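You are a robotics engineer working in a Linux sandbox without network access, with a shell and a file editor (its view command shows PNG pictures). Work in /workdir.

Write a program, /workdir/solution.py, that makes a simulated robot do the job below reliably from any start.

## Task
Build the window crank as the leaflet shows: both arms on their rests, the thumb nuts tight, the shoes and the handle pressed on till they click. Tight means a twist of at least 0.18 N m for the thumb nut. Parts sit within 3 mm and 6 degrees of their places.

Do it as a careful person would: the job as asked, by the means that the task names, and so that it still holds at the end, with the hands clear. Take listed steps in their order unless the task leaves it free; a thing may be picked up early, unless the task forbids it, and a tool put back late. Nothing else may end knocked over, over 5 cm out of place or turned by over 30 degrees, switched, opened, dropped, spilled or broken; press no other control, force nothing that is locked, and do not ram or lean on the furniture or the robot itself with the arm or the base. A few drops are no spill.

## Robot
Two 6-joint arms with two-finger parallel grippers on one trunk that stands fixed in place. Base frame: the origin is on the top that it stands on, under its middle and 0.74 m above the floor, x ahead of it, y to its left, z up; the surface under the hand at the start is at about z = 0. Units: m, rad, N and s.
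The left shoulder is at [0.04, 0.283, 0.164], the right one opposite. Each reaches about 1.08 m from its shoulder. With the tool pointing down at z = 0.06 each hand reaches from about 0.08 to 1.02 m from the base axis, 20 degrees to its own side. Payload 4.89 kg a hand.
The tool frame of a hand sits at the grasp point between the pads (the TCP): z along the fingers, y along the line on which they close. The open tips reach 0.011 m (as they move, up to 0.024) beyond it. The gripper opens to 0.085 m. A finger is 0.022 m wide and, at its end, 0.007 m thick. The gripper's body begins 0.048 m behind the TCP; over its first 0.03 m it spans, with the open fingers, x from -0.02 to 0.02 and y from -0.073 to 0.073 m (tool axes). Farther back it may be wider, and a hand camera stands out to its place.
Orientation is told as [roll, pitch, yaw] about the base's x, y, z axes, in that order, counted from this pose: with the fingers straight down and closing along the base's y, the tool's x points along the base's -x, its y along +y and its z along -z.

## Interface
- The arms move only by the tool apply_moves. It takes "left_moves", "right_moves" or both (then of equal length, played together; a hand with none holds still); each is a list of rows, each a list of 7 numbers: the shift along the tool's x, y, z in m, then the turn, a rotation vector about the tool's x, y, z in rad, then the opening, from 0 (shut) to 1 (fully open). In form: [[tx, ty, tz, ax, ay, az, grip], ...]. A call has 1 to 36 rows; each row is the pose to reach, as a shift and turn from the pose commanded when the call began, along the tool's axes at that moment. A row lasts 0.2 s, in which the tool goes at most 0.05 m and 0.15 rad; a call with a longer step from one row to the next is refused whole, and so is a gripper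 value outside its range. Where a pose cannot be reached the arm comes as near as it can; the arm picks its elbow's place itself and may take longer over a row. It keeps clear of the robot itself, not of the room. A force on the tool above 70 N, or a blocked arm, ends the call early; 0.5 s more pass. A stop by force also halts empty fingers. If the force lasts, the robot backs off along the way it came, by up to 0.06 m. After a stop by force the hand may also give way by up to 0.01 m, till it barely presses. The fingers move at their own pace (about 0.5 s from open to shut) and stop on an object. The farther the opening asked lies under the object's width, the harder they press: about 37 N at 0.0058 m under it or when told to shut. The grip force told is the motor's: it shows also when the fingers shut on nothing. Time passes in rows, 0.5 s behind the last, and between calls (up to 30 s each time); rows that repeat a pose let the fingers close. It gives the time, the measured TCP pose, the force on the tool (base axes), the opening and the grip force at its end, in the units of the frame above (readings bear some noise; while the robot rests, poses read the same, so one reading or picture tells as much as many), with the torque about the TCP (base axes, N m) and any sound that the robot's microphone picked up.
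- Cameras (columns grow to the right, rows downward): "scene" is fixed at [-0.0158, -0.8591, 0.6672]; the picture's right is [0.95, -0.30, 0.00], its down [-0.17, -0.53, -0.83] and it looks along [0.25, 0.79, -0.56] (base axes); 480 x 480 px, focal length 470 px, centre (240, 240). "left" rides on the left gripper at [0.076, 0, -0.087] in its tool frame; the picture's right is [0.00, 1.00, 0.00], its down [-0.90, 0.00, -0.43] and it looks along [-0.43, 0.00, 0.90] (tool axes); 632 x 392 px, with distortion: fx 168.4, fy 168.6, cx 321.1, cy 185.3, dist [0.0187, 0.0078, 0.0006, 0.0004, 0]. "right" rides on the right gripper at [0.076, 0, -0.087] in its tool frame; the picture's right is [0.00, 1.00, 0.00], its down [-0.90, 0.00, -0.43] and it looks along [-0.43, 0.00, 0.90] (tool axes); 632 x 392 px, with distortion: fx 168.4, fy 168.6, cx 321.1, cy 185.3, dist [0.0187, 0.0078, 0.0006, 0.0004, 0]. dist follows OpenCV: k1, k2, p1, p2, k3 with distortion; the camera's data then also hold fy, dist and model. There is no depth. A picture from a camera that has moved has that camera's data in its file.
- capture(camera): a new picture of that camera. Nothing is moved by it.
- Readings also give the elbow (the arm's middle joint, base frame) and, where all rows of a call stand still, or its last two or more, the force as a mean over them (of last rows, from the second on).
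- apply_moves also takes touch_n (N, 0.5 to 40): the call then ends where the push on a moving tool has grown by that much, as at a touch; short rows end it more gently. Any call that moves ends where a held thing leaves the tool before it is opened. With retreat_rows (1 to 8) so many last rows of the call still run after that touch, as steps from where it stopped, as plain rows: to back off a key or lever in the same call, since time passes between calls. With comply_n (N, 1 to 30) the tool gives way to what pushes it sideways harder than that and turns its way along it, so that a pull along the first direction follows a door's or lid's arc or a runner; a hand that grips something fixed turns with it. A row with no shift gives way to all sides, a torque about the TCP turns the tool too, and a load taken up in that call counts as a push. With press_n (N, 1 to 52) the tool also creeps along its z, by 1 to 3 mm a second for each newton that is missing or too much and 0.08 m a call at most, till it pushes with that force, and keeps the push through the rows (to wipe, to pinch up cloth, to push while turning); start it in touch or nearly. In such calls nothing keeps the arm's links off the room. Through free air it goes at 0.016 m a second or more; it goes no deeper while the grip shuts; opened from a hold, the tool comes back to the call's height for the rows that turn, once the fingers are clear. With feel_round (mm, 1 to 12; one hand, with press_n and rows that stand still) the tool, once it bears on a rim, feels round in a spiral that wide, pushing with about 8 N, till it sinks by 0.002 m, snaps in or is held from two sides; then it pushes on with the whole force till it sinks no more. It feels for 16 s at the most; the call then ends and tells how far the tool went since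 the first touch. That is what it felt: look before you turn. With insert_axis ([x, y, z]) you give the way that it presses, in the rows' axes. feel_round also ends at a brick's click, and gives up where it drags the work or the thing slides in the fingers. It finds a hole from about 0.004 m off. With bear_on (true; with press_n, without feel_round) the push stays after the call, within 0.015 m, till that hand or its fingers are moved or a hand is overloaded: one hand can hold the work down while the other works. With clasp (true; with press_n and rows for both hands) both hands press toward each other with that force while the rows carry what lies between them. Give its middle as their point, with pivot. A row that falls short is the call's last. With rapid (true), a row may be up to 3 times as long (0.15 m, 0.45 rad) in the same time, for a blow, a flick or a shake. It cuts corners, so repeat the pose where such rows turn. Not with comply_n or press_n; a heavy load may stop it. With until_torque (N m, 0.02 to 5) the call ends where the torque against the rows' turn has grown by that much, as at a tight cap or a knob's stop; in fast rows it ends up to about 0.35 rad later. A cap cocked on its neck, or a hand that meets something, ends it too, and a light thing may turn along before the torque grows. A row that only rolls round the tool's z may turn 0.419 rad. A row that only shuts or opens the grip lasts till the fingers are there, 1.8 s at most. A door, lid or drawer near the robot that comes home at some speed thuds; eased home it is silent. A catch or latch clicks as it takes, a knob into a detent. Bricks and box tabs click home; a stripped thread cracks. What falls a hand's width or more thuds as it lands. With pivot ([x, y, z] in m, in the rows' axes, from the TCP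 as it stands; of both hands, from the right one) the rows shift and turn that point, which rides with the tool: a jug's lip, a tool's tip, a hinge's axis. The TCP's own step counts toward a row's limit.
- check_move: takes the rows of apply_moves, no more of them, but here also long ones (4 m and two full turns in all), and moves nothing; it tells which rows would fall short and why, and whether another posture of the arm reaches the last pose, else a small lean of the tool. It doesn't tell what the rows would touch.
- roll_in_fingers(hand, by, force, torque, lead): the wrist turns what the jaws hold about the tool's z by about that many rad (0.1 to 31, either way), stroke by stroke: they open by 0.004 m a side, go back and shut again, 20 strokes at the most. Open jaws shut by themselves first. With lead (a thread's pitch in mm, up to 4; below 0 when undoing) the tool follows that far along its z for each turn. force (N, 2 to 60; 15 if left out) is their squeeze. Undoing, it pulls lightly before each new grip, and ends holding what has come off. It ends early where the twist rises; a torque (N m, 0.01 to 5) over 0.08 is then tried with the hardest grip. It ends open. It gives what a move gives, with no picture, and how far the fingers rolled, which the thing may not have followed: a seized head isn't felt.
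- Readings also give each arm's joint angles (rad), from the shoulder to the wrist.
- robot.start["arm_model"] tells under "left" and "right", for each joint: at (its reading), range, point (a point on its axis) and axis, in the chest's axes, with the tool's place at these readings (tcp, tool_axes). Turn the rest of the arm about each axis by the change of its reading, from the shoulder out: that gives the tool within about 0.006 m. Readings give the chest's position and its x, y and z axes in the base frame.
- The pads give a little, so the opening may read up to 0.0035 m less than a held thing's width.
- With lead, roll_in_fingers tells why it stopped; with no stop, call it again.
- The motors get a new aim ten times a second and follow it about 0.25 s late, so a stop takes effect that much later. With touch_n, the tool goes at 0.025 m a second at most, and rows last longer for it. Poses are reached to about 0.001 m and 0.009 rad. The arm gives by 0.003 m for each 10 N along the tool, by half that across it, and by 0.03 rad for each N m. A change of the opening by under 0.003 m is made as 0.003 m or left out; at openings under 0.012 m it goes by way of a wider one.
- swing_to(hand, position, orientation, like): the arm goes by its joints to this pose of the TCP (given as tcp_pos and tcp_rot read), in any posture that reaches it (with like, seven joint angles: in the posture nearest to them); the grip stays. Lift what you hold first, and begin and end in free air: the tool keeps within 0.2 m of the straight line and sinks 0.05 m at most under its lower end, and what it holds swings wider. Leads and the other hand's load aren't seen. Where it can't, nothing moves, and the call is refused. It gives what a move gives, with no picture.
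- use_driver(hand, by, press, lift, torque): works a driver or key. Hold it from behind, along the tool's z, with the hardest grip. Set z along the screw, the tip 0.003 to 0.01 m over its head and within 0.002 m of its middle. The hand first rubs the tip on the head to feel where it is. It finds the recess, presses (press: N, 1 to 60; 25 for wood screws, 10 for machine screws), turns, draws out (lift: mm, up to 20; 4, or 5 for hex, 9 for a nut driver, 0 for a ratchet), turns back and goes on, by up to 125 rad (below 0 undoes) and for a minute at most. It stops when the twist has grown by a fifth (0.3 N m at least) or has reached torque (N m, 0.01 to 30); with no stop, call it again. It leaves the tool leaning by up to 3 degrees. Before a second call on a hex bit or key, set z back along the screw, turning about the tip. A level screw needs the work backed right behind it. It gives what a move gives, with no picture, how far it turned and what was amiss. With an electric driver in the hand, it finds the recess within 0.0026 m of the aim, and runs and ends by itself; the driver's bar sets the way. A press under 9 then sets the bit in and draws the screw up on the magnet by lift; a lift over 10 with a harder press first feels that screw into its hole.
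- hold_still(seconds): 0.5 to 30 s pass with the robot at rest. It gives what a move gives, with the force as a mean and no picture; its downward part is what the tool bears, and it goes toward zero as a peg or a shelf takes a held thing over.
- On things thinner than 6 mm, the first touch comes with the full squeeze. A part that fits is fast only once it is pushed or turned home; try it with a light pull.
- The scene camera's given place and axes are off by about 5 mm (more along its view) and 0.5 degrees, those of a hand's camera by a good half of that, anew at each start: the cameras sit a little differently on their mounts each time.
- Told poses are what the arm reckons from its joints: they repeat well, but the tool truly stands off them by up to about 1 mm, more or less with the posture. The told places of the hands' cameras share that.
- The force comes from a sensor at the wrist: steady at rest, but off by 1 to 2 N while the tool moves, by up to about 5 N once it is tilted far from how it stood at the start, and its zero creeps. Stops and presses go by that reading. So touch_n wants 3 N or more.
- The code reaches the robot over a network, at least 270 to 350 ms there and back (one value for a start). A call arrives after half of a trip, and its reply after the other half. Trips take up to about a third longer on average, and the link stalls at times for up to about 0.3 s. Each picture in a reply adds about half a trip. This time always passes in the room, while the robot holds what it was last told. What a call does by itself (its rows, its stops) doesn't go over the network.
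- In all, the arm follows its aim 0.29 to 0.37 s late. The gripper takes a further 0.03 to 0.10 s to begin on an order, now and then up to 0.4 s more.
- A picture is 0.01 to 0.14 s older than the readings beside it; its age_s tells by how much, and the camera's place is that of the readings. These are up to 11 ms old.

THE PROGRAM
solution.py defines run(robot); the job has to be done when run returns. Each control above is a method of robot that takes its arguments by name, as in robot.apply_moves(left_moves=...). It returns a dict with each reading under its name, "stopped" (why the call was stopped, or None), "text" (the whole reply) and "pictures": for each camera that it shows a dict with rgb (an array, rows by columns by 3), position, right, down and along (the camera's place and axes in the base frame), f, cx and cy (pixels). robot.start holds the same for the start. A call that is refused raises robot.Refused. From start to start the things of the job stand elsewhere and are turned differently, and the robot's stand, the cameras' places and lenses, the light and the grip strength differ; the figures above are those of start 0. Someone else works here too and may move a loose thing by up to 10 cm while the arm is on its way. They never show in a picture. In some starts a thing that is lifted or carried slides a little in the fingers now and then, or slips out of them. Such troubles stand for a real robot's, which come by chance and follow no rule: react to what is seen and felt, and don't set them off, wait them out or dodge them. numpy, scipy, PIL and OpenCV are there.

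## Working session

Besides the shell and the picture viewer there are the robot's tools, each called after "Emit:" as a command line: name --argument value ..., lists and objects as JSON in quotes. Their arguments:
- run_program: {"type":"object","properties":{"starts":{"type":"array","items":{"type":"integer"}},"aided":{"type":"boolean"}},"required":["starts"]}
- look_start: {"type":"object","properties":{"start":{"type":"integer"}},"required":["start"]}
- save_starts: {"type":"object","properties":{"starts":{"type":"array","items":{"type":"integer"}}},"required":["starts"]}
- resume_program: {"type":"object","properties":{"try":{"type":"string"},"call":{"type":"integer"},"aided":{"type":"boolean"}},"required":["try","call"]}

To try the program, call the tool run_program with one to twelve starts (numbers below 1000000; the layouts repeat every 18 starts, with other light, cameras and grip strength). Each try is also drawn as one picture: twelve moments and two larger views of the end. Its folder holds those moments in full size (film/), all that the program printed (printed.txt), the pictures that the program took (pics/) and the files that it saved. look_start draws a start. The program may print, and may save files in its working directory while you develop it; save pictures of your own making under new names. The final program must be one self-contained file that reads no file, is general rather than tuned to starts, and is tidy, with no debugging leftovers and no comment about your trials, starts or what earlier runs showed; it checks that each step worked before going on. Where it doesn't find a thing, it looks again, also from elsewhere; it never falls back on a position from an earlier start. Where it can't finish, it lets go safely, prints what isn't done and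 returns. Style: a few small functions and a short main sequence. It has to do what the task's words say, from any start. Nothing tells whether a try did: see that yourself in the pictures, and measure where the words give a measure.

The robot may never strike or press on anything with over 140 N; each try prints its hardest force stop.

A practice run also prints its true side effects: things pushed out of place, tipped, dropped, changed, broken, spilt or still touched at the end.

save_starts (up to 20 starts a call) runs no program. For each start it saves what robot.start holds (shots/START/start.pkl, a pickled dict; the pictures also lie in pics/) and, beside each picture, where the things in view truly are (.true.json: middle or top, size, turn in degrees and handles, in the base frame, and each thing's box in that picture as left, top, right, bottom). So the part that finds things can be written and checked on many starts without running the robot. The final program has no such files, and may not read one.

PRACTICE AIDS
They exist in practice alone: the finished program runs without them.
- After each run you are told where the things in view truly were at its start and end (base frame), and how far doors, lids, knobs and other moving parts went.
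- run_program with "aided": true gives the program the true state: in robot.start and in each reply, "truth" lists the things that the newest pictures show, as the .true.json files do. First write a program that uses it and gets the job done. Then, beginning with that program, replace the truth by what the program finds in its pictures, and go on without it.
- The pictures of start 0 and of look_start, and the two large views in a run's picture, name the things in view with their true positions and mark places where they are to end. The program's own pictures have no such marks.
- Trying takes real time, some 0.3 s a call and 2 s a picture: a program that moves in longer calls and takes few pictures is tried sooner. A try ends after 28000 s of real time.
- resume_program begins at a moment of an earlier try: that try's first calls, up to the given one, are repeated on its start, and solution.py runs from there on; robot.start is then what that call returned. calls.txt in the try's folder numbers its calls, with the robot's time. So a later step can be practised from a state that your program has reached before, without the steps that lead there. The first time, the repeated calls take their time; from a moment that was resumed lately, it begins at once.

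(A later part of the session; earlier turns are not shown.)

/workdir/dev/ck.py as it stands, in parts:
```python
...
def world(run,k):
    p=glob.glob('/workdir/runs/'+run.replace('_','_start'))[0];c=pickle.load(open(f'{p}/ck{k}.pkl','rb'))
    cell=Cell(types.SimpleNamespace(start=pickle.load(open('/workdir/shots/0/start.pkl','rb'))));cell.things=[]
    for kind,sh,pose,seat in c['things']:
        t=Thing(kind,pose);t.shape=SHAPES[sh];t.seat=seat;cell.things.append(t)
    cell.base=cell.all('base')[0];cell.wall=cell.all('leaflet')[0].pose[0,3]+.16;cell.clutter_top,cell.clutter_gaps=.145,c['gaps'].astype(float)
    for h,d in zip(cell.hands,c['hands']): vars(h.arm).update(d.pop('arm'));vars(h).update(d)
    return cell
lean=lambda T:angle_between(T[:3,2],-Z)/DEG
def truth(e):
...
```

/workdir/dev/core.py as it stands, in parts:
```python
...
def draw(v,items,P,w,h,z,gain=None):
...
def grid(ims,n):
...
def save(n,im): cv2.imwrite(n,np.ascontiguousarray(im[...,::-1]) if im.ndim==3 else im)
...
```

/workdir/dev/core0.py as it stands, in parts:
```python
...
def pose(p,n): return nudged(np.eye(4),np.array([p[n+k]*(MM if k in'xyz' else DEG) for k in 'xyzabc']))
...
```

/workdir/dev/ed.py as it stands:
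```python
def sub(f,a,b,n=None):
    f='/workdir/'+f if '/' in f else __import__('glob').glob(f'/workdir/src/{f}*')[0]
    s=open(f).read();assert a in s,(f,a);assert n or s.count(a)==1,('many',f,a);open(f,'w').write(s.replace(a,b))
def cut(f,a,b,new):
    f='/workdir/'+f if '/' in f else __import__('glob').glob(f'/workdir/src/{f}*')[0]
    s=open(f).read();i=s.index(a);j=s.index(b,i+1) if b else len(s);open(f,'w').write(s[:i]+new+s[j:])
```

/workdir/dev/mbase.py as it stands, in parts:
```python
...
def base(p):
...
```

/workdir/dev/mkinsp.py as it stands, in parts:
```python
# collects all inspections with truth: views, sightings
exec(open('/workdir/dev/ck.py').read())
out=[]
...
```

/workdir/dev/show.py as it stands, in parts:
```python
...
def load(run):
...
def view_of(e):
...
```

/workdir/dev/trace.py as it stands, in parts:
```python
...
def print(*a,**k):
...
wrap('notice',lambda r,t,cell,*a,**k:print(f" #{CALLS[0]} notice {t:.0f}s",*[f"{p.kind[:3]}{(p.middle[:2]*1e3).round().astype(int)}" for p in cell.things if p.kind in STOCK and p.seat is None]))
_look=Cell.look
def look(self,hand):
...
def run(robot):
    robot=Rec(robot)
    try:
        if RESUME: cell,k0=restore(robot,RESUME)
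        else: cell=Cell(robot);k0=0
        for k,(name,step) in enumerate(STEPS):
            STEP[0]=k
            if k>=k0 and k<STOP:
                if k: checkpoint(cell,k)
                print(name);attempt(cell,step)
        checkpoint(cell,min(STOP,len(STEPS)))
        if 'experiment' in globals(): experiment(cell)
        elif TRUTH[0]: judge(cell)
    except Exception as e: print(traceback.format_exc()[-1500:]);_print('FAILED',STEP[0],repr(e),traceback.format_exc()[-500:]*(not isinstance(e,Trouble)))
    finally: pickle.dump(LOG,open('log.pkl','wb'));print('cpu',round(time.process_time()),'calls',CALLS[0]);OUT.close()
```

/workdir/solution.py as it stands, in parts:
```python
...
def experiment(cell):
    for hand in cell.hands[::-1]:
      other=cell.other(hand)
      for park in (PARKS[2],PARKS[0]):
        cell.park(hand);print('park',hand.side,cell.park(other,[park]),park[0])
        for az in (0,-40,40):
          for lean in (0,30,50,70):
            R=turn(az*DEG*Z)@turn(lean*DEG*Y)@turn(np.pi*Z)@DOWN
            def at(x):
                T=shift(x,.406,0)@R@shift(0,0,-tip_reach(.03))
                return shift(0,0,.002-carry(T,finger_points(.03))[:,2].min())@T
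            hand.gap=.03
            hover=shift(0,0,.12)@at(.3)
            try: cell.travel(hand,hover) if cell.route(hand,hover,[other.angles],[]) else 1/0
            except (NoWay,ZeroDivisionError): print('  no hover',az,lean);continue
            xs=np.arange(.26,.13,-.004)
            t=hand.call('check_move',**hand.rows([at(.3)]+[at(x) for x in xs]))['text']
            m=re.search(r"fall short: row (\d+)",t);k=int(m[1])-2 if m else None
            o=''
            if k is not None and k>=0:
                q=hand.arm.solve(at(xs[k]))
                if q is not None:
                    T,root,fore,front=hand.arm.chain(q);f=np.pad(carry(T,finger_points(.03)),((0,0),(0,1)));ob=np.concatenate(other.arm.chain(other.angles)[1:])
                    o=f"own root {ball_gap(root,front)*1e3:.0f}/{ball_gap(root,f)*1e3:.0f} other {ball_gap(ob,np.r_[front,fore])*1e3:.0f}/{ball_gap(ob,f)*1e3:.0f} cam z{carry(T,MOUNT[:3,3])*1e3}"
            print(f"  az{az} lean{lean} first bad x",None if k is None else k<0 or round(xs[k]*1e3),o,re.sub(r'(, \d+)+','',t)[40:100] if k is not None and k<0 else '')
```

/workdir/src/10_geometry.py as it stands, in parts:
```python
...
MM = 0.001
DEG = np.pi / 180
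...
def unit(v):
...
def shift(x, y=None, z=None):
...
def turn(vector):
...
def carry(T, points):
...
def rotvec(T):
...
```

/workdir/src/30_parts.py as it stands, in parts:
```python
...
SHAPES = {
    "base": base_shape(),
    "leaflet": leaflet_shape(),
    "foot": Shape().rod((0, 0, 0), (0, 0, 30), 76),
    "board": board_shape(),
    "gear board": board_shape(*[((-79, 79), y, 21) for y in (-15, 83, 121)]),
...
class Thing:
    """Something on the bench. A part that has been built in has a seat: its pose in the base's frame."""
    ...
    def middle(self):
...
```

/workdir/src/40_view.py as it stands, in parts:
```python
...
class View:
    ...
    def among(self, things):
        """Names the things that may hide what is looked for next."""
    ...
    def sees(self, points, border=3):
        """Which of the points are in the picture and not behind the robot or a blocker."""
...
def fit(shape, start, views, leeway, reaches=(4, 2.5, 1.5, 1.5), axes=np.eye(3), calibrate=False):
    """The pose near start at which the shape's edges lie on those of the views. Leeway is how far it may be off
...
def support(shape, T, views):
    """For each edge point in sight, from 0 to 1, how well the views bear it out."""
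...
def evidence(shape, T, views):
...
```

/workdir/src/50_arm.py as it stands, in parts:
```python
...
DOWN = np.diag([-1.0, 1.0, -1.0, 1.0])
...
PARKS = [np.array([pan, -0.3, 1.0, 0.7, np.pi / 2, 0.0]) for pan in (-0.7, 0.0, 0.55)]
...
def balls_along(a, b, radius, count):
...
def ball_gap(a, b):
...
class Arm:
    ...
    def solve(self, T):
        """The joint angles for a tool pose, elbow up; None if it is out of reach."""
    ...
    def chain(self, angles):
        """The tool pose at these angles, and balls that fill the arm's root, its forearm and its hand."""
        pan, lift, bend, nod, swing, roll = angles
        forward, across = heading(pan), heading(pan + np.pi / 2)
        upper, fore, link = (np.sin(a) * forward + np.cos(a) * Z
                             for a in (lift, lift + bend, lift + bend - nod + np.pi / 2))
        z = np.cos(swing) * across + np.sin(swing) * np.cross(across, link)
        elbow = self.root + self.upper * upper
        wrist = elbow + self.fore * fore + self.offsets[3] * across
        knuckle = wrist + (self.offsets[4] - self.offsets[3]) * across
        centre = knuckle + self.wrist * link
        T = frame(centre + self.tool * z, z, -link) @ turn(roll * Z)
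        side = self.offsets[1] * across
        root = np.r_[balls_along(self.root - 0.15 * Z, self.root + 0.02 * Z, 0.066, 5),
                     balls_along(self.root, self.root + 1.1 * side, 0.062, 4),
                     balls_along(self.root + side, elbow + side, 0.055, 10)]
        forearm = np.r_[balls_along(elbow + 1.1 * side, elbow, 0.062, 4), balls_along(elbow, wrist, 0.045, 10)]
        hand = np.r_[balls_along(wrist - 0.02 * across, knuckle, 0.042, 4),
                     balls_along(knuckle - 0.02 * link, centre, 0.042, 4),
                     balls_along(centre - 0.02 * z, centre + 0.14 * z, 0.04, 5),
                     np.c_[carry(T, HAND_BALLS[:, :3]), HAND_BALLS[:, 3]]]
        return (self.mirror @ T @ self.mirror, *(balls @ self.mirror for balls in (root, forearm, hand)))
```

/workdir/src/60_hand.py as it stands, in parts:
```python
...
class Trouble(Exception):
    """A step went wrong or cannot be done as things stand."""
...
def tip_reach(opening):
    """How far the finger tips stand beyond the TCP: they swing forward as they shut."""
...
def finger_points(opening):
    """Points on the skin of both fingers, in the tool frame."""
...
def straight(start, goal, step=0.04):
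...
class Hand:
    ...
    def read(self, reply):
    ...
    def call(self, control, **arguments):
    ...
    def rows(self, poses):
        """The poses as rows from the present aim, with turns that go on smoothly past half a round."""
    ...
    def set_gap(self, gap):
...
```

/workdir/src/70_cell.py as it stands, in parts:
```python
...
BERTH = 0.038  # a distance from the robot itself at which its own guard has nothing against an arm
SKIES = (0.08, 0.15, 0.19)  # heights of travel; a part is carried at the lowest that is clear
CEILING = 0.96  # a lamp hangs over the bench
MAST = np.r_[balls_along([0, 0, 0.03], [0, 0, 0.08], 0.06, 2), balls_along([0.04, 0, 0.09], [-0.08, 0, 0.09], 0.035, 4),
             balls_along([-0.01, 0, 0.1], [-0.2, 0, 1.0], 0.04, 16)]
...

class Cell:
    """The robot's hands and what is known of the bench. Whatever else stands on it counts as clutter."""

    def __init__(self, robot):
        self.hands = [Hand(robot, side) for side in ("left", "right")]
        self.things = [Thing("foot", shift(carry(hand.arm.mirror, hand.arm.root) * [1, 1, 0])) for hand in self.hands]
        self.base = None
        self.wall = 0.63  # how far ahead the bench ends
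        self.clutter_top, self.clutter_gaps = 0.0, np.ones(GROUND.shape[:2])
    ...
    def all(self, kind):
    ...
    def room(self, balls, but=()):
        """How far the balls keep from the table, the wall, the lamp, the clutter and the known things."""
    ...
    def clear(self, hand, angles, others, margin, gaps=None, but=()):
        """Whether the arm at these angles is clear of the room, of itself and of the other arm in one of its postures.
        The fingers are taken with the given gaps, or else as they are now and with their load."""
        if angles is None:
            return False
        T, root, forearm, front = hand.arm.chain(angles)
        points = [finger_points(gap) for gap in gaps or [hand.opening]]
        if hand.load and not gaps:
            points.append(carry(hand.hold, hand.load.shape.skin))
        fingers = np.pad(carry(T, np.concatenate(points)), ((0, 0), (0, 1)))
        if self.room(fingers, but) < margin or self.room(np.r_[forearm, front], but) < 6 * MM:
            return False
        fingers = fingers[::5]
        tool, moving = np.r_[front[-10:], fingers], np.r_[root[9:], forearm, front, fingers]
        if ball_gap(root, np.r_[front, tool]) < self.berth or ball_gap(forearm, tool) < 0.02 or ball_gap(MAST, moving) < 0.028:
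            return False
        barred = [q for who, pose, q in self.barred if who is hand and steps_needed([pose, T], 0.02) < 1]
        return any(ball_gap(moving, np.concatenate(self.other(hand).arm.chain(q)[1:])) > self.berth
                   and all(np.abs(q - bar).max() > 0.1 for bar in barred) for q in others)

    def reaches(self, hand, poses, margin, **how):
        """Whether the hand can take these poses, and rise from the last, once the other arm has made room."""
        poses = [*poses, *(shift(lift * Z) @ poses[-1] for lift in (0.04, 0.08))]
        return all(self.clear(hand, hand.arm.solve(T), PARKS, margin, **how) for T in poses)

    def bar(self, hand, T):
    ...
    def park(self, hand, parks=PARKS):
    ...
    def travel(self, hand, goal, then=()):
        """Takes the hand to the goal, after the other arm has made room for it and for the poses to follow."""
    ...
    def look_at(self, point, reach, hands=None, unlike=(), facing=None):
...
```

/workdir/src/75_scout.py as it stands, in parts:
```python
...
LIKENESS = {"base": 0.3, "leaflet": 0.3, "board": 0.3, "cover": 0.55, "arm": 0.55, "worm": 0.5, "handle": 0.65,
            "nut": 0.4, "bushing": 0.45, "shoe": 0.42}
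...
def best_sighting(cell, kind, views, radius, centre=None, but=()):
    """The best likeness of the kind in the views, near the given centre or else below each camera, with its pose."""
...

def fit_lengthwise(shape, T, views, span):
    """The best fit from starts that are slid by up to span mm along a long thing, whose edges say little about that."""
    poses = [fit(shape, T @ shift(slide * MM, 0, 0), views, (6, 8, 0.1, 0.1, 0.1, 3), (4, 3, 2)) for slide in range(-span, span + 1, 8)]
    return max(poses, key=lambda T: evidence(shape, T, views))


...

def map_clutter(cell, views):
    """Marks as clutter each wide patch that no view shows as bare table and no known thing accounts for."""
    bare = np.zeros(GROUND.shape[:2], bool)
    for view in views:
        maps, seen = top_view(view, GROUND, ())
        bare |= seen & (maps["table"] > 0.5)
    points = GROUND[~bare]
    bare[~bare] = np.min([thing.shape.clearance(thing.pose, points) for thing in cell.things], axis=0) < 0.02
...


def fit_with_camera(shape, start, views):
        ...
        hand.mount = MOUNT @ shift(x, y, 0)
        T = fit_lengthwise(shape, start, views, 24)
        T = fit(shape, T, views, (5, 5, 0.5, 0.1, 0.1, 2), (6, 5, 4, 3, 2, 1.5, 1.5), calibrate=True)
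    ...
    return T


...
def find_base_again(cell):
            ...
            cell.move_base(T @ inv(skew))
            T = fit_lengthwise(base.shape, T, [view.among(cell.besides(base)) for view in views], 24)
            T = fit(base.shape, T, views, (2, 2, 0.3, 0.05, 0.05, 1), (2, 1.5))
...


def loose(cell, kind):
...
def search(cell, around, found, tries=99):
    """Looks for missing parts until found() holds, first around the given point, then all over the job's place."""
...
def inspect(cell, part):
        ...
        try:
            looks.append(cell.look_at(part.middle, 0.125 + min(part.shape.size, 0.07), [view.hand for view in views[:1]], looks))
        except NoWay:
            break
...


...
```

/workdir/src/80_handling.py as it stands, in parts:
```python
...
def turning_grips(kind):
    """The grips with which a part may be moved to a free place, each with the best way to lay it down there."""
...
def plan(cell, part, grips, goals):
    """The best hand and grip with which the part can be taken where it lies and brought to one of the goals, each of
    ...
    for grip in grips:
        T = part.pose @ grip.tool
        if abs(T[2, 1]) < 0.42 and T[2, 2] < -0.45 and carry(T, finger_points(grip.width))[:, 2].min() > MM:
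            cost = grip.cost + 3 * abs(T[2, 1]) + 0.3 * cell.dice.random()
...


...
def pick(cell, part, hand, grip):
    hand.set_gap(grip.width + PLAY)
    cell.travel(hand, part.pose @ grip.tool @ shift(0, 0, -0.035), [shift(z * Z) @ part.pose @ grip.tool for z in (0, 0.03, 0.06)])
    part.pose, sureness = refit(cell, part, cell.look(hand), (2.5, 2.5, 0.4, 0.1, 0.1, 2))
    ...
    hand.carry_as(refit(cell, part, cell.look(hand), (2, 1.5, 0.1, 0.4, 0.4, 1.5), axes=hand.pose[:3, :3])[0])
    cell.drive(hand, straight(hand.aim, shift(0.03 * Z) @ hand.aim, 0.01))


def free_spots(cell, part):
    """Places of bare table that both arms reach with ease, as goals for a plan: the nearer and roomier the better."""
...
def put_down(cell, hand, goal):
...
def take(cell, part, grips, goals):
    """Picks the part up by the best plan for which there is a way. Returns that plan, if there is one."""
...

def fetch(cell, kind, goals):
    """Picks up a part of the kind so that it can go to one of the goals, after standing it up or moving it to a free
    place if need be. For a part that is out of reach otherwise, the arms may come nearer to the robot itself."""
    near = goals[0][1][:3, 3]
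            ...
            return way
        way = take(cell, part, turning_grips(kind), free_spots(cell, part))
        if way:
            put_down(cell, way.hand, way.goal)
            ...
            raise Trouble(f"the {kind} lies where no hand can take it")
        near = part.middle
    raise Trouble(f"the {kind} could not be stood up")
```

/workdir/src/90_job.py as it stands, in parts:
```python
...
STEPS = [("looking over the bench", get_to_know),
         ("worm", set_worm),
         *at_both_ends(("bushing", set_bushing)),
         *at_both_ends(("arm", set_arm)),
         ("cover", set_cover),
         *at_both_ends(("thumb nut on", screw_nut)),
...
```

```bash
cd /workdir && python3 - <<'E'
exec(open('dev/ed.py').read())
sub('70','''        fingers = fingers[::5]
''','''        fingers = fingers[::5] - [0, 0, 0, 0.014]  # the guard lets them come nearer than the rest
''')
sub('70','''        poses = [*poses, *(shift(lift * Z) @ poses[-1] for lift in (0.04, 0.08))]
        return all(self.clear(hand, hand.arm.solve(T), PARKS, margin, **how) for T in poses)
''','''        return all(self.clear(hand, hand.arm.solve(T), PARKS, margin, **how) for T in [*poses, *way_out(poses[-1])])
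''')
sub('70','''class Cell:''','''def way_out(T):
    """The tool lifted off a pose, and then drawn back."""
    return [shift(LIFT * Z) @ T @ shift(0, 0, -back) for back in (0, 0.05)]


class Cell:''')
sub('70','''CEILING =''','''LIFT = 0.03  # frees a part from its rails or its cradle
CEILING =''')
sub('80','''[shift(z * Z) @ part.pose @ grip.tool for z in (0, 0.03, 0.06)])''','''[T, *way_out(T)])''')
sub('80','''    cell.travel(hand, part.pose @ grip.tool @ shift(0, 0, -0.035),''','''    T = part.pose @ grip.tool
    cell.travel(hand, T @ shift(0, 0, -0.035),''')
sub('80','straight(hand.aim, shift(0.03 * Z) @ hand.aim, 0.01)','straight(hand.aim, shift(LIFT * Z) @ hand.aim, 0.01)')
E
cat > /tmp/w.py <<'E'
exec(open('/workdir/dev/ck.py').read())
cell=world('032_98',3);L=load('032_98')
part=loose(cell,'bushing')[0];part.pose=L[155]['fits'][0][1]
for berth in (.038,.032,.026):
  cell.berth=berth
  for i in range(3):
    way=plan(cell,part,turning_grips('bushing'),free_spots(cell,part))
    if way:
        T=part.pose@way.grip.tool;h=way.hand;o=[]
        for P in [T,*way_out(T)]:
            _,root,fore,front=h.arm.chain(h.arm.solve(P));f=np.pad(carry(P,finger_points(.03)),((0,0),(0,1)))
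            o.append(f"{ball_gap(root,front)*1e3:.0f}/{ball_gap(root,f)*1e3:.0f}")
        print(berth,h.side,way.grip.cost,lean(T),T[:3,0],T[:3,2],o)
    else: print(berth,None)
h=cell.hands[0]
for l in (25,30,35,40):
    R=turn(l*DEG*Y)@turn(np.pi*Z)@DOWN;T=shift(.169,.406,0)@R@shift(0,0,-tip_reach(.03));T=shift(0,0,.002-carry(T,finger_points(.03))[:,2].min())@T;o=[]
    for P in [T,*way_out(T)]:
        _,root,fore,front=h.arm.chain(h.arm.solve(P));f=np.pad(carry(P,finger_points(.03)),((0,0),(0,1)))
        d=np.linalg.norm(root[:,None,:3]-front[None,:,:3],axis=2)-root[:,None,3]-front[None,:,3]
        o.append(f"{ball_gap(root,front)*1e3:.0f}{np.unravel_index(d.argmin(),d.shape)}/{ball_gap(root,f)*1e3:.0f} room{cell.room(front)*1e3:.0f}".replace('np.int64',''))
    print(l,o)
E
./py /tmp/w.py
```

```text
0.038 right 3.0477796767864733 31.159199206149943 [ 0.9  0.1 -0.5] [-0.5 -0.  -0.9] ['275/423', '275/414', '276/387']
0.038 right 3.0477796767864733 31.159199206149943 [ 0.9  0.1 -0.5] [-0.5 -0.  -0.9] ['275/423', '275/414', '276/387']
0.038 right 3.0477796767864733 31.159199206149943 [ 0.9  0.1 -0.5] [-0.5 -0.  -0.9] ['275/423', '275/414', '276/387']
0.032 right 3.0477796767864733 31.159199206149943 [ 0.9  0.1 -0.5] [-0.5 -0.  -0.9] ['275/423', '275/414', '276/387']
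0.032 right 3.0477796767864733 31.159199206149943 [ 0.9  0.1 -0.5] [-0.5 -0.  -0.9] ['275/423', '275/414', '276/387']
0.032 right 3.0477796767864733 31.159199206149943 [ 0.9  0.1 -0.5] [-0.5 -0.  -0.9] ['275/423', '275/414', '276/387']
0.026 left 3.0477796767864733 31.159199206149943 [ 0.9  0.1 -0.5] [-0.5 -0.  -0.9] ['42/30', '28/31', '47/53']
0.026 left 3.0477796767864733 31.159199206149943 [ 0.9  0.1 -0.5] [-0.5 -0.  -0.9] ['42/30', '28/31', '47/53']
0.026 left 3.0477796767864733 31.159199206149943 [ 0.9  0.1 -0.5] [-0.5 -0.  -0.9] ['42/30', '28/31', '47/53']
25 ['23((4), (0))/33 room27', '15((7), (15))/34 room53', '30((8), (15))/40 room96']
30 ['42((11), (4))/33 room18', '28((7), (15))/34 room43', '47((8), (15))/53 room86']
35 ['53((7), (15))/34 room10', '39((7), (15))/35 room34', '62((8), (15))/63 room76']
40 ['63((7), (15))/35 room-2', '50((7), (15))/35 room24', '76((7), (15))/67 room66']
```

```bash
cd /workdir && python3 - <<'E'
exec(open('dev/ed.py').read())
cut('70','def way_out','class Cell','''def way_out(T):
    """The tool lifted off a pose, with half of its lean, and then drawn back."""
    return [shift(0.03 * unit(Z - T[:3, 2])) @ T @ shift(0, 0, -back) for back in (0, 0.05)]


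''')
sub('70','''LIFT = 0.03  # frees a part from its rails or its cradle
''','')
sub('80','straight(hand.aim, shift(LIFT * Z) @ hand.aim, 0.01)','straight(hand.aim, way_out(hand.aim)[0], 0.01)')
sub('dev/trace.py','''                if 'fall short' in d['text']: print(f"  #{CALLS[0]} check",re.sub(r'(, \\d+)+','',d['text'])[:150])
''','''                pass
''')
sub('dev/trace.py','''_look=Cell.look''','''_obj=Hand.objection
def objection(hand,poses):
    T=_obj(hand,poses)
    if T is not None:
        k=[i for i,P in enumerate(poses) if P is T][0];q=hand.arm.solve(T);o=''
        if q is not None:
            other=CELL[0].other(hand);_,root,fore,front=hand.arm.chain(q);f=np.pad(carry(T,finger_points(hand.opening)),((0,0),(0,1)));ob=np.concatenate(other.arm.chain(other.angles)[1:])
            o=f"own {ball_gap(root,front)*1e3:.0f}/{ball_gap(root,f)*1e3:.0f} other {ball_gap(ob,np.r_[front,fore,root[9:]])*1e3:.0f}/{ball_gap(ob,f)*1e3:.0f} mast {ball_gap(MAST,np.r_[front,fore])*1e3:.0f} pan{other.angles[0]:.2f}"
        print(f"  #{CALLS[0]} objection {hand.side[0]} {k+1}/{len(poses)} {T[:3,3]*1e3} berth{CELL[0].berth*1e3:.0f}",o)
    return T
Hand.objection=objection;CELL=[None]
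_look=Cell.look''')
sub('dev/trace.py','''        for k,(name,step) in enumerate(STEPS):
''','''        CELL[0]=cell
        for k,(name,step) in enumerate(STEPS):
''')
E
./mk /workdir/runs/032_start98/ck3.pkl 4
```

```text
RESUME='/workdir/runs/032_start98/ck3.pkl'
STOP=4
```

Emit:
resume_program --try "032_start98" --call 129 --aided true

```text
start 98: the program ran to its end; ended at 730 s after 219 calls; force stops 0; side effects: none; picture: runs/034_start98/film.png
truly, at the start (base frame, m): crank operator base middle [0.329, 0.023, 0.056], turned -90.0 degrees; bushing middle [0.169, 0.406, 0.011], turned -86.0 degrees; gear arm middle [0.373, 0.37, 0.028], turned 180.0 degrees; bushing middle [0.187, 0.327, 0.015], turned 133.0 degrees; gear arm middle [0.373, 0.28, 0.028], turned 180.0 degrees; worm shaft middle [0.403, -0.267, 0.025], turned -97.0 degrees; gear cover middle [0.322, -0.384, 0.018], turned -1.0 degrees; slide shoe middle [0.274, 0.425, 0.007], turned 43.0 degrees; thumb nut middle [0.409, -0.32, 0.018], turned -20.0 degrees; slide shoe middle [0.164, 0.272, 0.009], turned 76.0 degrees; thumb nut middle [0.397, -0.188, 0.009], turned -173.0 degrees; crank handle middle [0.212, -0.293, 0.019], turned -28.0 degrees; faucet body middle [0.4, 0.69, 0.071], turned -90.0 degrees; leaflet middle [0.59, 0.02, 0.133], turned -90.0 degrees; worm parts board middle [0.323, -0.307, 0.013], turned -97.0 degrees
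truly, at the end (base frame, m): crank operator base middle [0.329, 0.023, 0.056], turned -90.0 degrees; bushing middle [0.329, -0.008, 0.072], turned -46.0 degrees; gear arm middle [0.373, 0.37, 0.028], turned 180.0 degrees; bushing middle [0.329, 0.055, 0.072], turned 75.0 degrees; gear arm middle [0.373, 0.28, 0.028], turned 180.0 degrees; worm shaft middle [0.315, 0.023, 0.08], turned -90.0 degrees; gear cover middle [0.322, -0.384, 0.018], turned -1.0 degrees; slide shoe middle [0.274, 0.425, 0.007], turned 43.0 degrees; thumb nut middle [0.409, -0.32, 0.018], turned -20.0 degrees; slide shoe middle [0.164, 0.272, 0.009], turned 76.0 degrees; thumb nut middle [0.397, -0.188, 0.009], turned -173.0 degrees; crank handle middle [0.212, -0.293, 0.019], turned -30.0 degrees; leaflet middle [0.59, 0.02, 0.133], turned -90.0 degrees; gear parts board middle [0.33, 0.325, 0.011], turned -90.0 degrees; worm parts board middle [0.323, -0.307, 0.013], turned -97.0 degrees
Trouble: the fingers did not close on the bushing
judge arm268 arm183 wor1 cov414 sho264 nut334 sho205/t86 nut216 han321
cpu 39 calls 348
```

```bash
cd /workdir && ./tr 034_98 3 70
```

```text
== step 3 at call 129
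bushing
 #137 inspect bushing False [168. 408. 12.] tilt0 1s ERR[-1. 2. 1.] t90/0
 #143 objection r 42/44 [173. 406. 96.9] berth38 own 276/399 other 63/24 mast 56 pan-0.00
 #144 objection r 42/44 [173. 406. 59.6] berth38 own 275/411 other 63/24 mast 56 pan-0.00
 #147 objection r 48/49 [173. 406. 78.2] berth38 own 275/406 other 62/24 mast 56 pan0.55
 #155 inspect bushing False [166. 406. 12.] tilt0 2s ERR[-3. 0. 1.] t90/0
 #173 inspect bushing True [168.3 406.4 10.2] tilt93 5s ERR[-0.7 0.4 -0.8] t90/93
 plan bushing 0s left cost3.4 lean33/30 goal[220. 172.6 10.9] tilt150
 #178 objection l 36/37 [188.7 407.1 57.7] berth38 own 43/40 other 310/605 mast 118 pan-0.70
 #181 objection l 36/37 [188.7 407.1 57.7] berth38 own 43/40 other 349/585 mast 118 pan-0.00
 #184 objection l 36/37 [188.7 407.1 57.7] berth38 own 43/40 other 335/627 mast 118 pan0.55
 plan bushing 0s right cost3.4 lean33/30 goal[220. 172.6 10.9] tilt150
 #190 objection r 31/32 [188.7 407.1 57.7] berth38 own 275/419 other 69/40 mast 51 pan0.00
 #193 objection r 31/32 [188.7 407.1 57.7] berth38 own 275/419 other 69/40 mast 51 pan0.55
 plan bushing 1s left cost3.1 lean63/15 goal[220. 172.6 13.4] tilt165
 #197 objection l 26/27 [196. 408. 50.] berth38 own 74/43 other 421/612 mast 320 pan-0.69
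 #200 objection l 26/27 [196. 408. 50.] berth38 own 74/43 other 447/594 mast 320 pan-0.00
 #203 objection l 26/27 [196. 408. 50.] berth38 own 74/43 other 385/638 mast 320 pan0.55
 plan bushing 1s right cost6.6 lean36/30 goal[220. 172.6 13.7] tilt150
 #209 objection r 28/30 [173.3 399.9 32.8] berth38 own 276/486 other 53/24 mast 62 pan0.00
 #212 objection r 28/30 [173.3 399.9 32.8] berth38 own 276/486 other 53/24 mast 62 pan0.55
 plan bushing 1s right cost6.1 lean50/15 goal[220. 172.6 11.1] tilt150
 #219 refit bushing d[ 0.5 0.4 -0.1] r[ 0. 0 -1.4] s0.47 ERR[-0.2 0.8 -0.9] t90/87
 #221 apply r {t5} p[188.9 400.3 36. ] f[-2. 0.7 1.2] o30.4 right hand out of reach, approached as far as the arm can: row 6 (row 6: the arm would meet the robot's body; 
Trouble: the fingers did not close on the bushing
 #238 inspect bushing False [168.8 406.8 10.1] tilt87 1s ERR[-0.2 0.8 -0.9] t90/87
 #256 inspect bushing True [167.6 406.3 9.9] tilt85 6s ERR[-1.4 0.3 -1.1] t90/85
 plan bushing 1s None
 #257 objection r 2/14 [174. 379.2 190.5] berth26 own 275/451 other 37/12 mast 42 pan0.55
 #258 objection r 12/17 [173. 401.8 152.1] berth26 own 278/463 other 50/18 mast 74 pan0.55
 #259 objection r 12/13 [173. 401.8 76.4] berth26 own 280/473 other 49/19 mast 69 pan0.55
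 #260 objection l 3/6 [266.5 256.3 627.6] berth26 own 226/287 other 62/110 mast 186 pan1.25
 #261 objection l 13/16 [265.6 289.3 619. ] berth26 own 231/290 other 62/98 mast 182 pan1.25
 #262 objection l 9/12 [289.9 257.4 623.3] berth26 own 230/294 other 58/107 mast 184 pan1.25
 #263 objection l 9/18 [216.9 283.3 596.9] berth26 own 245/241 other 69/75 mast 188 pan1.25
 #269 objection r 40/41 [173. 401.8 76.4] berth26 own 280/473 other 38/19 mast 69 pan0.00
 #279 objection r 12/12 [175. 364.6 76.4] berth26 own 289/518 other 41/16 mast 62 pan0.55
 #289 inspect bushing True [168.9 405.9 11. ] tilt91 8s ERR[-0.1 -0.1 0 ] t90/91
 plan bushing 1s right cost4.9 lean23/45 goal[220. 83.3 14. ] tilt150
 #291 objection r 18/20 [171.8 399.8 32.6] berth26 own 279/514 other 34/26 mast 40 pan0.55
 #297 objection r 48/51 [182.4 391.2 64.8] berth26 own 278/509 other 44/37 mast 51 pan-0.00
 plan bushing 1s left cost4.1 lean48/15 goal[220. 173.3 11.1] tilt150
 #301 refit bushing d[ 0.4 -1. -0.1] r[0 0. -1.2] s0.53 ERR[ 0.3 -1.1 -0.1] t90/89
 #305 refit bushing held d[0.9 0.7 0. ] r[ 0. 0.1 0 ] s0.43 ERR[ 0.6 0.6 -0.1] t90/89
 #306 picked o22.0
 #318 inspect bushing True [219.3 174.3 6.1] tilt0 2s ERR[ 0.3 -0.7 0.1] t180/0
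 plan bushing 0s left cost0.6 lean0/0 goal[328.2 -8.1 89.7] tilt0
 #322 refit bushing d[-0.3 -0.2 0 ] r[0 0 -0.] s0.71 ERR[ 0. -0.8 0.1] t180/0
 #326 refit bushing held d[-0.3 -0.7 0. ] r[ 0. 0. -0.] s0.38 ERR[-0.3 -0.5 0 ] t180/0
 #327 picked o21.7
 #330 refit base d[ 0.7 -0.4 0.1] r[ 0. 0 -0.] s0.52 ERR[ 0.3 -0.1 0.1] t0/0
 #330 HOLD bushing x-0 d[-0.4 -0.3 0.1] r[ 0. -1. 0.] ev10>17 ERR[ 0.1 -0.1 0.5] t180/1 0s
 entered 39.7
 short 15.5
 #340 refit base d[-0.1 -0.2 0.1] r[ 0. 0. -0.] s0.51 ERR[ 0.2 -0.3 0.1] t0/0
 sits bushing [-0.1 -0.4 0.9] [-0.9 -1.3 0. ] 0.57
== step 4 at call 340
cpu 39 calls 348
```

```bash
cd /workdir && cat > /tmp/x.py <<'E'
def experiment(cell):
    out=[]
    for hand in cell.hands:
      other=cell.other(hand)
      cell.park(hand);print('park',hand.side,cell.park(other,[PARKS[2]]))
      for flip in (0,1):
        R0=turn(np.pi*flip*Z)@turn((.3 if hand.side=='left' else -.3)*flip*Z)@DOWN
        cell.travel(hand,shift(.33,.33,.22)@R0)
        for gap in (.03,.085):
          hand.set_gap(gap)
          for az,lean in ((0,0),(0,30),(0,45),(0,60),(-40,45)):
            o=[]
            for z in (0,15,30,60,100):
              R=turn(az*DEG*Z)@turn(lean*DEG*Y)@turn(np.pi*flip*Z)@DOWN
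              at=lambda x:shift(x,.406,z*MM+.005)@R@shift(0,0,-tip_reach(.03))
              xs=np.arange(.27,.135,-.004)
              t=hand.call('check_move',**hand.rows([at(.33)]+[at(x) for x in xs]))['text']
              m=re.search(r"fall short: row (\d+)",t);k=int(m[1])-2 if m else None
              o.append(None if k is None else -1 if k<0 else round(xs[k]*1e3))
              if k is not None and k>0: out.append((hand.side,gap,at(xs[k]+.002),other.angles))
            print(hand.side,'flip',flip,'gap',gap,'az',az,'lean',lean,o)
    pickle.dump(out,open('guard.pkl','wb'))
E
./mk /workdir/runs/032_start98/ck3.pkl 3 /tmp/x.py
```

```text
            print(hand.side,'flip',flip,'gap',gap,'az',az,'lean',lean,o)
    pickle.dump(out,open('guard.pkl','wb'))
```

Emit:
resume_program --try "032_start98" --call 129

```text
start 98: the program ran to its end; ended at 414 s after 225 calls; force stops 0; side effects: none; picture: runs/035_start98/film.png
truly, at the start (base frame, m): crank operator base middle [0.329, 0.023, 0.056], turned -90.0 degrees; bushing middle [0.169, 0.406, 0.011], turned -86.0 degrees; gear arm middle [0.373, 0.37, 0.028], turned 180.0 degrees; bushing middle [0.187, 0.327, 0.015], turned 133.0 degrees; gear arm middle [0.373, 0.28, 0.028], turned 180.0 degrees; worm shaft middle [0.403, -0.267, 0.025], turned -97.0 degrees; gear cover middle [0.322, -0.384, 0.018], turned -1.0 degrees; slide shoe middle [0.274, 0.425, 0.007], turned 43.0 degrees; thumb nut middle [0.409, -0.32, 0.018], turned -20.0 degrees; slide shoe middle [0.164, 0.272, 0.009], turned 76.0 degrees; thumb nut middle [0.397, -0.188, 0.009], turned -173.0 degrees; crank handle middle [0.212, -0.293, 0.019], turned -28.0 degrees; faucet body middle [0.4, 0.69, 0.071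], turned -90.0 degrees; leaflet middle [0.59, 0.02, 0.133], turned -90.0 degrees; worm parts board middle [0.323, -0.307, 0.013], turned -97.0 degrees
truly, at the end (base frame, m): crank operator base middle [0.329, 0.023, 0.056], turned -90.0 degrees; bushing middle [0.169, 0.406, 0.011], turned -86.0 degrees; gear arm middle [0.373, 0.37, 0.028], turned 180.0 degrees; bushing middle [0.329, 0.055, 0.072], turned 75.0 degrees; gear arm middle [0.373, 0.28, 0.028], turned 180.0 degrees; worm shaft middle [0.315, 0.023, 0.08], turned -90.0 degrees; gear cover middle [0.322, -0.384, 0.018], turned -1.0 degrees; slide shoe middle [0.274, 0.425, 0.007], turned 43.0 degrees; thumb nut middle [0.409, -0.32, 0.018], turned -20.0 degrees; slide shoe middle [0.164, 0.272, 0.009], turned 76.0 degrees; thumb nut middle [0.397, -0.188, 0.009], turned -173.0 degrees; crank handle middle [0.212, -0.293, 0.019], turned -30.0 degrees; gear parts board middle [0.33, 0.325, 0.011], turned -90.0 degrees; faucet body middle [0.4, 0.69, 0.071], turned -90.0 degrees; leaflet middle [0.59, 0.02, 0.133], turned -90.0 degrees
cpu 2 calls 354
```

```bash
cd /workdir && cat runs/035_start98/trace.txt | cut -c1-150
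```

```text
== step 3 at call 129
park left True
left flip 0 gap 0.03 az 0 lean 0 [270, 270, 270, 258, 242]
left flip 0 gap 0.03 az 0 lean 30 [166, 166, 170, 170, 174]
left flip 0 gap 0.03 az 0 lean 45 [146, 162, 166, 166, 150]
left flip 0 gap 0.03 az 0 lean 60 [None, 162, 166, 162, 138]
left flip 0 gap 0.03 az -40 lean 45 [146, 158, 166, 166, 150]
left flip 0 gap 0.085 az 0 lean 0 [270, 270, 270, 258, 246]
left flip 0 gap 0.085 az 0 lean 30 [166, 166, 166, 174, 182]
left flip 0 gap 0.085 az 0 lean 45 [142, 154, 154, 146, 162]
left flip 0 gap 0.085 az 0 lean 60 [None, 150, 150, 142, 146]
left flip 0 gap 0.085 az -40 lean 45 [158, 166, 166, 158, 150]
left flip 1 gap 0.03 az 0 lean 0 [-1, -1, -1, -1, -1]
left flip 1 gap 0.03 az 0 lean 30 [-1, -1, -1, -1, -1]
left flip 1 gap 0.03 az 0 lean 45 [-1, -1, -1, -1, -1]
left flip 1 gap 0.03 az 0 lean 60 [-1, -1, -1, -1, -1]
left flip 1 gap 0.03 az -40 lean 45 [-1, -1, -1, -1, -1]
left flip 1 gap 0.085 az 0 lean 0 [-1, -1, -1, -1, -1]
left flip 1 gap 0.085 az 0 lean 30 [-1, -1, -1, -1, -1]
left flip 1 gap 0.085 az 0 lean 45 [-1, -1, -1, -1, -1]
left flip 1 gap 0.085 az 0 lean 60 [-1, -1, -1, -1, -1]
left flip 1 gap 0.085 az -40 lean 45 [-1, -1, -1, -1, -1]
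park right True
right flip 0 gap 0.03 az 0 lean 0 [234, 234, 234, 222, 206]
right flip 0 gap 0.03 az 0 lean 30 [158, -1, -1, -1, -1]
right flip 0 gap 0.03 az 0 lean 45 [-1, -1, -1, -1, -1]
right flip 0 gap 0.03 az 0 lean 60 [-1, -1, -1, -1, -1]
right flip 0 gap 0.03 az -40 lean 45 [146, 158, 166, 166, 146]
right flip 0 gap 0.085 az 0 lean 0 [234, 234, 234, 222, 206]
right flip 0 gap 0.085 az 0 lean 30 [158, -1, -1, -1, -1]
right flip 0 gap 0.085 az 0 lean 45 [-1, -1, -1, -1, -1]
right flip 0 gap 0.085 az 0 lean 60 [-1, -1, -1, -1, -1]
right flip 0 gap 0.085 az -40 lean 45 [158, 166, 166, 158, 146]
right flip 1 gap 0.03 az 0 lean 0 [190, 190, 190, 186, 174]
right flip 1 gap 0.03 az 0 lean 30 [154, -1, -1, -1, -1]
right flip 1 gap 0.03 az 0 lean 45 [-1, -1, -1, -1, -1]
right flip 1 gap 0.03 az 0 lean 60 [-1, -1, -1, -1, -1]
right flip 1 gap 0.03 az -40 lean 45 [142, 158, 166, 162, 146]
right flip 1 gap 0.085 az 0 lean 0 [190, 190, 190, 186, 174]
right flip 1 gap 0.085 az 0 lean 30 [150, -1, -1, -1, -1]
right flip 1 gap 0.085 az 0 lean 45 [-1, -1, -1, -1, -1]
right flip 1 gap 0.085 az 0 lean 60 [-1, -1, -1, -1, -1]
right flip 1 gap 0.085 az -40 lean 45 [154, 166, 166, 158, 146]
cpu 2 calls 354
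```

```bash
cd /workdir && python3 - <<'E'
exec(open('dev/ed.py').read())
sub('70','''        fingers = fingers[::5] - [0, 0, 0, 0.014]  # the guard lets them come nearer than the rest
''','''        fingers = fingers[::5]
''')
sub('50','''        root = np.r_[balls_along(self.root - 0.15 * Z, self.root + 0.02 * Z, 0.066, 5),
''','''        root = np.r_[[[*self.root[:2], 0.05, 0.071]],
                     balls_along(self.root - 0.08 * Z, self.root + 0.02 * Z, 0.066, 4),
''')
E
cat > /tmp/w.py <<'E'
exec(open('/workdir/dev/ck.py').read())
cell=world('032_98',3);L=load('034_98')
part=loose(cell,'bushing')[0];part.pose=L[289]['fits'][0][1]
for c,e in L.items():
    if c<260:
        v=view_of(e);s=best_sighting(cell,'bushing',[v],.03,part.middle,[part]);print(c,e['side'],round(float(s[0]),2),v.among(()).sees(part.middle[None]),v.eye*1e3)
for berth in (.038,.026):
  cell.berth=berth
  for i in range(3):
    way=plan(cell,part,turning_grips('bushing'),free_spots(cell,part))
    if way:
        T=part.pose@way.grip.tool;h=way.hand;o=[]
        for P in [T,*way_out(T)]:
            _,root,fore,front=h.arm.chain(h.arm.solve(P));f=np.pad(carry(P,finger_points(.03)),((0,0),(0,1)))
            o.append(f"{ball_gap(root,front)*1e3:.0f}/{ball_gap(root,f)*1e3:.0f}")
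        print(berth,h.side,way.grip.cost,lean(T),T[:3,3]*1e3,T[:3,0],T[:3,2],o)
    else: print(berth,None)
E
./py /tmp/w.py; ./py dev/show.py 034_98 134:n 137:n 152:n 155:n 235:n 238:n
```

```text
pictures 31 entries 30
256 right 0.81 [ True] [192.6 286.8 310.6]
253 right 0.66 [ True] [249.1 266.9  97.9]
248 right 0.72 [ True] [282.  366.8 147.9]
241 left 0.82 [ True] [220.1 426.6 276.9]
238 left 0.22 [ True] [317.5 459.1  94.3]
235 left 0.19 [ True] [284.8 363.9  75.6]
232 left 0.0 [False] [299.9  45.6 305.1]
219 right 0.76 [ True] [224.9 359.3 167.6]
173 right 0.83 [ True] [134.4 192.7 251. ]
170 right 0.64 [ True] [248.7 267.2  97.3]
165 right 0.72 [ True] [281.9 367.1 147.6]
158 left 0.76 [ True] [207.8 369.7 276.2]
155 left 0.35 [ True] [287.3 304.4  97.1]
152 left 0.23 [ True] [315.1 458.2  96.7]
140 left 0.81 [ True] [218.9 427.2 275.8]
137 left 0.22 [ True] [316.6 460.5  96.9]
134 left 0.2 [ True] [283.9 364.9  77.2]
0.038 None
0.038 None
0.038 None
0.026 left 2.647779676786472 31.121832572395878 [179.6 406.5  28.8] [ 0.9  0.1 -0.5] [-0.5 -0.  -0.9] ['44/31', '38/33', '58/64']
0.026 left 2.647779676786472 31.121832572395878 [179.6 406.5  28.8] [ 0.9  0.1 -0.5] [-0.5 -0.  -0.9] ['44/31', '38/33', '58/64']
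0.026 left 2.647779676786472 31.121832572395878 [179.6 406.5  28.8] [ 0.9  0.1 -0.5] [-0.5 -0.  -0.9] ['44/31', '38/33', '58/64']
pictures 31 entries 30
```

View /tmp/a.png

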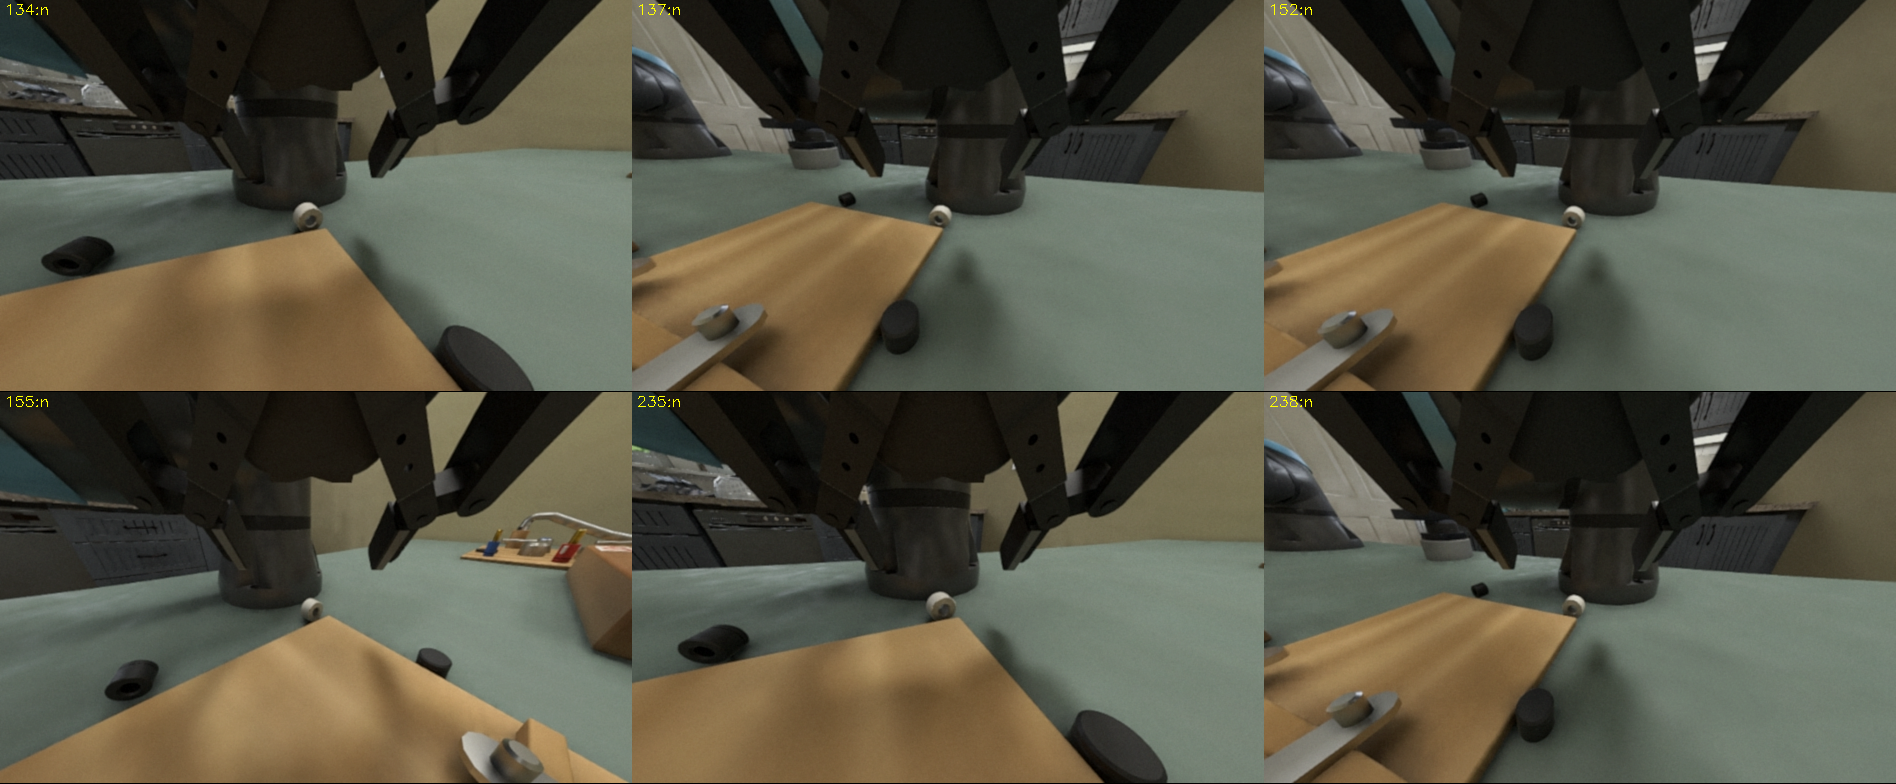

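```bash
cd /workdir && python3 - <<'E'
exec(open('dev/ed.py').read())
sub('75','''            looks.append(cell.look_at(part.middle, 0.125 + min(part.shape.size, 0.07), [view.hand for view in views[:1]], looks))
''','''            looks.append(cell.look_at(part.middle, 0.125 + min(part.shape.size, 0.07), [view.hand for view in views[:1]], looks,
                                      -Z if len(looks) > len(views) else None))
''')
cut('80','        way = take(cell, part, turning_grips(kind), free_spots(cell, part))\n        if way:','        near = part.middle\n    raise Trouble(f"the {kind} could not be stood','''        move_aside(cell, part)
''')
sub('80','''def fetch(cell, kind, goals):
    """Picks up a part of the kind so that it can go to one of the goals, after standing it up or moving it to a free
    place if need be. For a part that is out of reach otherwise, the arms may come nearer to the robot itself."""''','''def move_aside(cell, part):
    """Lays the part on a free place, as upright as can be. If it is out of reach otherwise, the arms may come nearer
    to the robot itself."""
    for cell.berth in np.arange(BERTH, 0.012, -0.004):
        way = take(cell, part, turning_grips(part.kind), free_spots(cell, part))
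        if way:
            put_down(cell, way.hand, way.goal)
            cell.berth = BERTH
            return
    cell.berth = BERTH
    raise Trouble(f"the {part.kind} lies where no hand can take it")


def fetch(cell, kind, goals):
    """Picks up a part of the kind so that it can go to one of the goals, after standing it up or moving it if need be."""''')
cut('75','def fit_lengthwise','def map_clutter','''def fit_sliding(shape, poses, views, along, across=0):
    """The best fit from the poses, slid by up to so many mm along and across a long thing."""
    poses = [T @ shift(x * MM, y * MM, 0) for T in poses for x in range(-along, along + 1, 8) for y in range(-across, across + 1, 12)]
    for reaches, kept in (((4,), 12), ((4, 3, 2), 1)):
        poses = [fit(shape, T, views, (6, 8, 0.1, 0.1, 0.1, 3), reaches) for T in poses]
        poses = sorted(poses, key=lambda T: -evidence(shape, T, views))[:kept]
    return poses[0]


def find_fixture(cell, kind, views, radius, centre=None):
    sighted = [best_sighting(cell, kind, [view], radius, centre) for view in views]
    least = max(LIKENESS[kind], 0.7 * max(score for score, _ in sighted))
    poses, views = [T for score, T in sighted if score >= least], [view.among(cell.things) for view in views]
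    T = fit_sliding(SHAPES[kind], poses, views, 72, 12 * (kind == "leaflet")) if poses else None
    if T is None or support(SHAPES[kind], T, views).mean() < 0.3:
        raise Trouble(f"the {kind} was not found")
    return Thing(kind, T)


''')
sub('75','fit_lengthwise(shape, start, views, 24)','fit_sliding(shape, [start], views, 24)')
sub('75','fit_lengthwise(base.shape, T, [view','fit_sliding(base.shape, [T], [view')
E
cat > dev/tfix.py <<'E'
exec(open('/workdir/dev/ck.py').read())
for run in sys.argv[1:]:
    run=os.path.basename(run).replace('_start','_')
    try: L=load(run)
    except Exception as e: print(run,'no log');continue
    E=sorted(L.values(),key=lambda e:e['call']);E=list(itertools.takewhile(lambda e:len(e['things'])==2,E))[:6]
    if len(E)<4: continue
    views=[view_of(e) for e in E];cell=Cell(types.SimpleNamespace(start=pickle.load(open('/workdir/shots/0/start.pkl','rb'))));o=[];t0=time.time()
    tr=[t for e in L.values() for t in truth(e)[:40]][:400]
    def err(th):
        c=[t for t in tr if th.kind in t['name']]
        if not c: return '?'
        p=carry(th.pose,[0,.097,0] if th.kind=='leaflet' else [0,0,0])
        return f"{min(np.linalg.norm((p-t['centre'])[:2]) for t in c)*1e3:.0f}/{support(th.shape,th.pose,views).mean():.2f}"
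    try:
        cell.base=find_fixture(cell,'base',views,.36);o.append(err(cell.base));cell.things.append(cell.base)
        for kind,offset,radius in (("leaflet",.2*X,.35),("board",.31*Y,.18),("board",-.31*Y,.18)):
            th=find_fixture(cell,kind,views,radius,cell.base.pose[:3,3]+offset);o.append(err(th));cell.things.append(th)
    except Trouble as t: o.append(str(t))
    print(run,len(E),*o,f"{time.time()-t0:.0f}s",flush=True)
E
(./py dev/tfix.py runs/032* runs/028* > /tmp/o1 &  ./py dev/tfix.py runs/029* runs/027* runs/026* >/tmp/o2; wait); cat /tmp/o1 /tmp/o2 | grep -v pictures
```

```text
032_102 6 5/0.33 3/0.44 4/0.43 4/0.55 20s
032_90 6 5/0.32 59/0.59 4/0.53 7/0.51 19s
032_91 6 the base was not found 9s
032_92 6 2/0.44 4/0.63 2/0.60 2/0.58 21s
032_93 6 3/0.38 1/0.43 3/0.75 2/0.46 19s
032_94 6 2/0.41 0/0.62 3/0.46 6/0.46 20s
032_95 6 3/0.46 3/0.69 4/0.63 3/0.70 21s
032_96 6 1/0.51 1/0.77 0/0.53 1/0.66 22s
032_98 6 2/0.32 0/0.58 2/0.54 3/0.37 22s
032_99 6 4/0.38 55/0.54 2/0.71 1/0.63 19s
029_79 6 2/0.35 4/0.60 5/0.67 2/0.65 20s
029_82 6 2/0.47 6/0.80 3/0.71 3/0.65 18s
029_83 6 4/0.42 4/0.72 4/0.66 1/0.57 20s
029_84 6 the base was not found 9s
029_85 6 1/0.52 2/0.72 1/0.65 2/0.78 18s
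029_86 6 5/0.43 5/0.56 7/0.61 8/0.41 18s
029_87 6 the base was not found 8s
029_88 6 2/0.34 1/0.53 4/0.50 2/0.63 21s
029_89 6 2/0.45 5/0.61 2/0.54 2/0.56 19s
```

```bash
cd /workdir && cat > /tmp/w.py <<'E'
exec(open('/workdir/dev/ck.py').read())
ims=[]
for run in ('032_90','032_99'):
    L=load(run);cell=world(run,1);T=cell.all('leaflet')[0].pose
    c=[t for e in L.values() for t in truth(e) if 'leaflet' in t['name']]
    print(run,T[:3,3]*1e3,rotvec(T)[2]/DEG,{k:v for k,v in c[0].items()},len({tuple(t['centre']) for t in c}))
    E=sorted(L.values(),key=lambda e:e['call'])[:6];views=[view_of(e) for e in E]
    cell.things=cell.all('foot')+[cell.base];th=find_fixture(cell,'leaflet',views,.35,cell.base.pose[:3,3]+.2*X);print(th.pose[:3,3]*1e3,rotvec(th.pose)[2]/DEG)
    for i in (0,3): ims.append(draw(views[i],[(th.shape,th.pose)],carry(views[i].camera,[-.03,.06,1]),632,392,1))
save('/tmp/a.png',grid(ims,2))
E
./py /tmp/w.py
```

```text
032_90 [441.7  33.    0.2] -89.33738363023647 {'name': 'leaflet', 'centre': [0.535, 0.03, 0.133], 'size': [0.42, 0.193, 0.265], 'yaw': -89.0, 'tilt': 0, 'foot_top_z': [0.0, 0.265]} 2
[595.8  27.7   0.1] 51.93436900082539
032_99 [446.3  27.3   0. ] -88.8845008935613 {'name': 'leaflet', 'centre': [0.542, 0.028, 0.133], 'size': [0.42, 0.193, 0.265], 'yaw': -89.0, 'tilt': 0, 'foot_top_z': [0.0, 0.265]} 1
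[446.7  27.8   0.2] -89.000344975346
```

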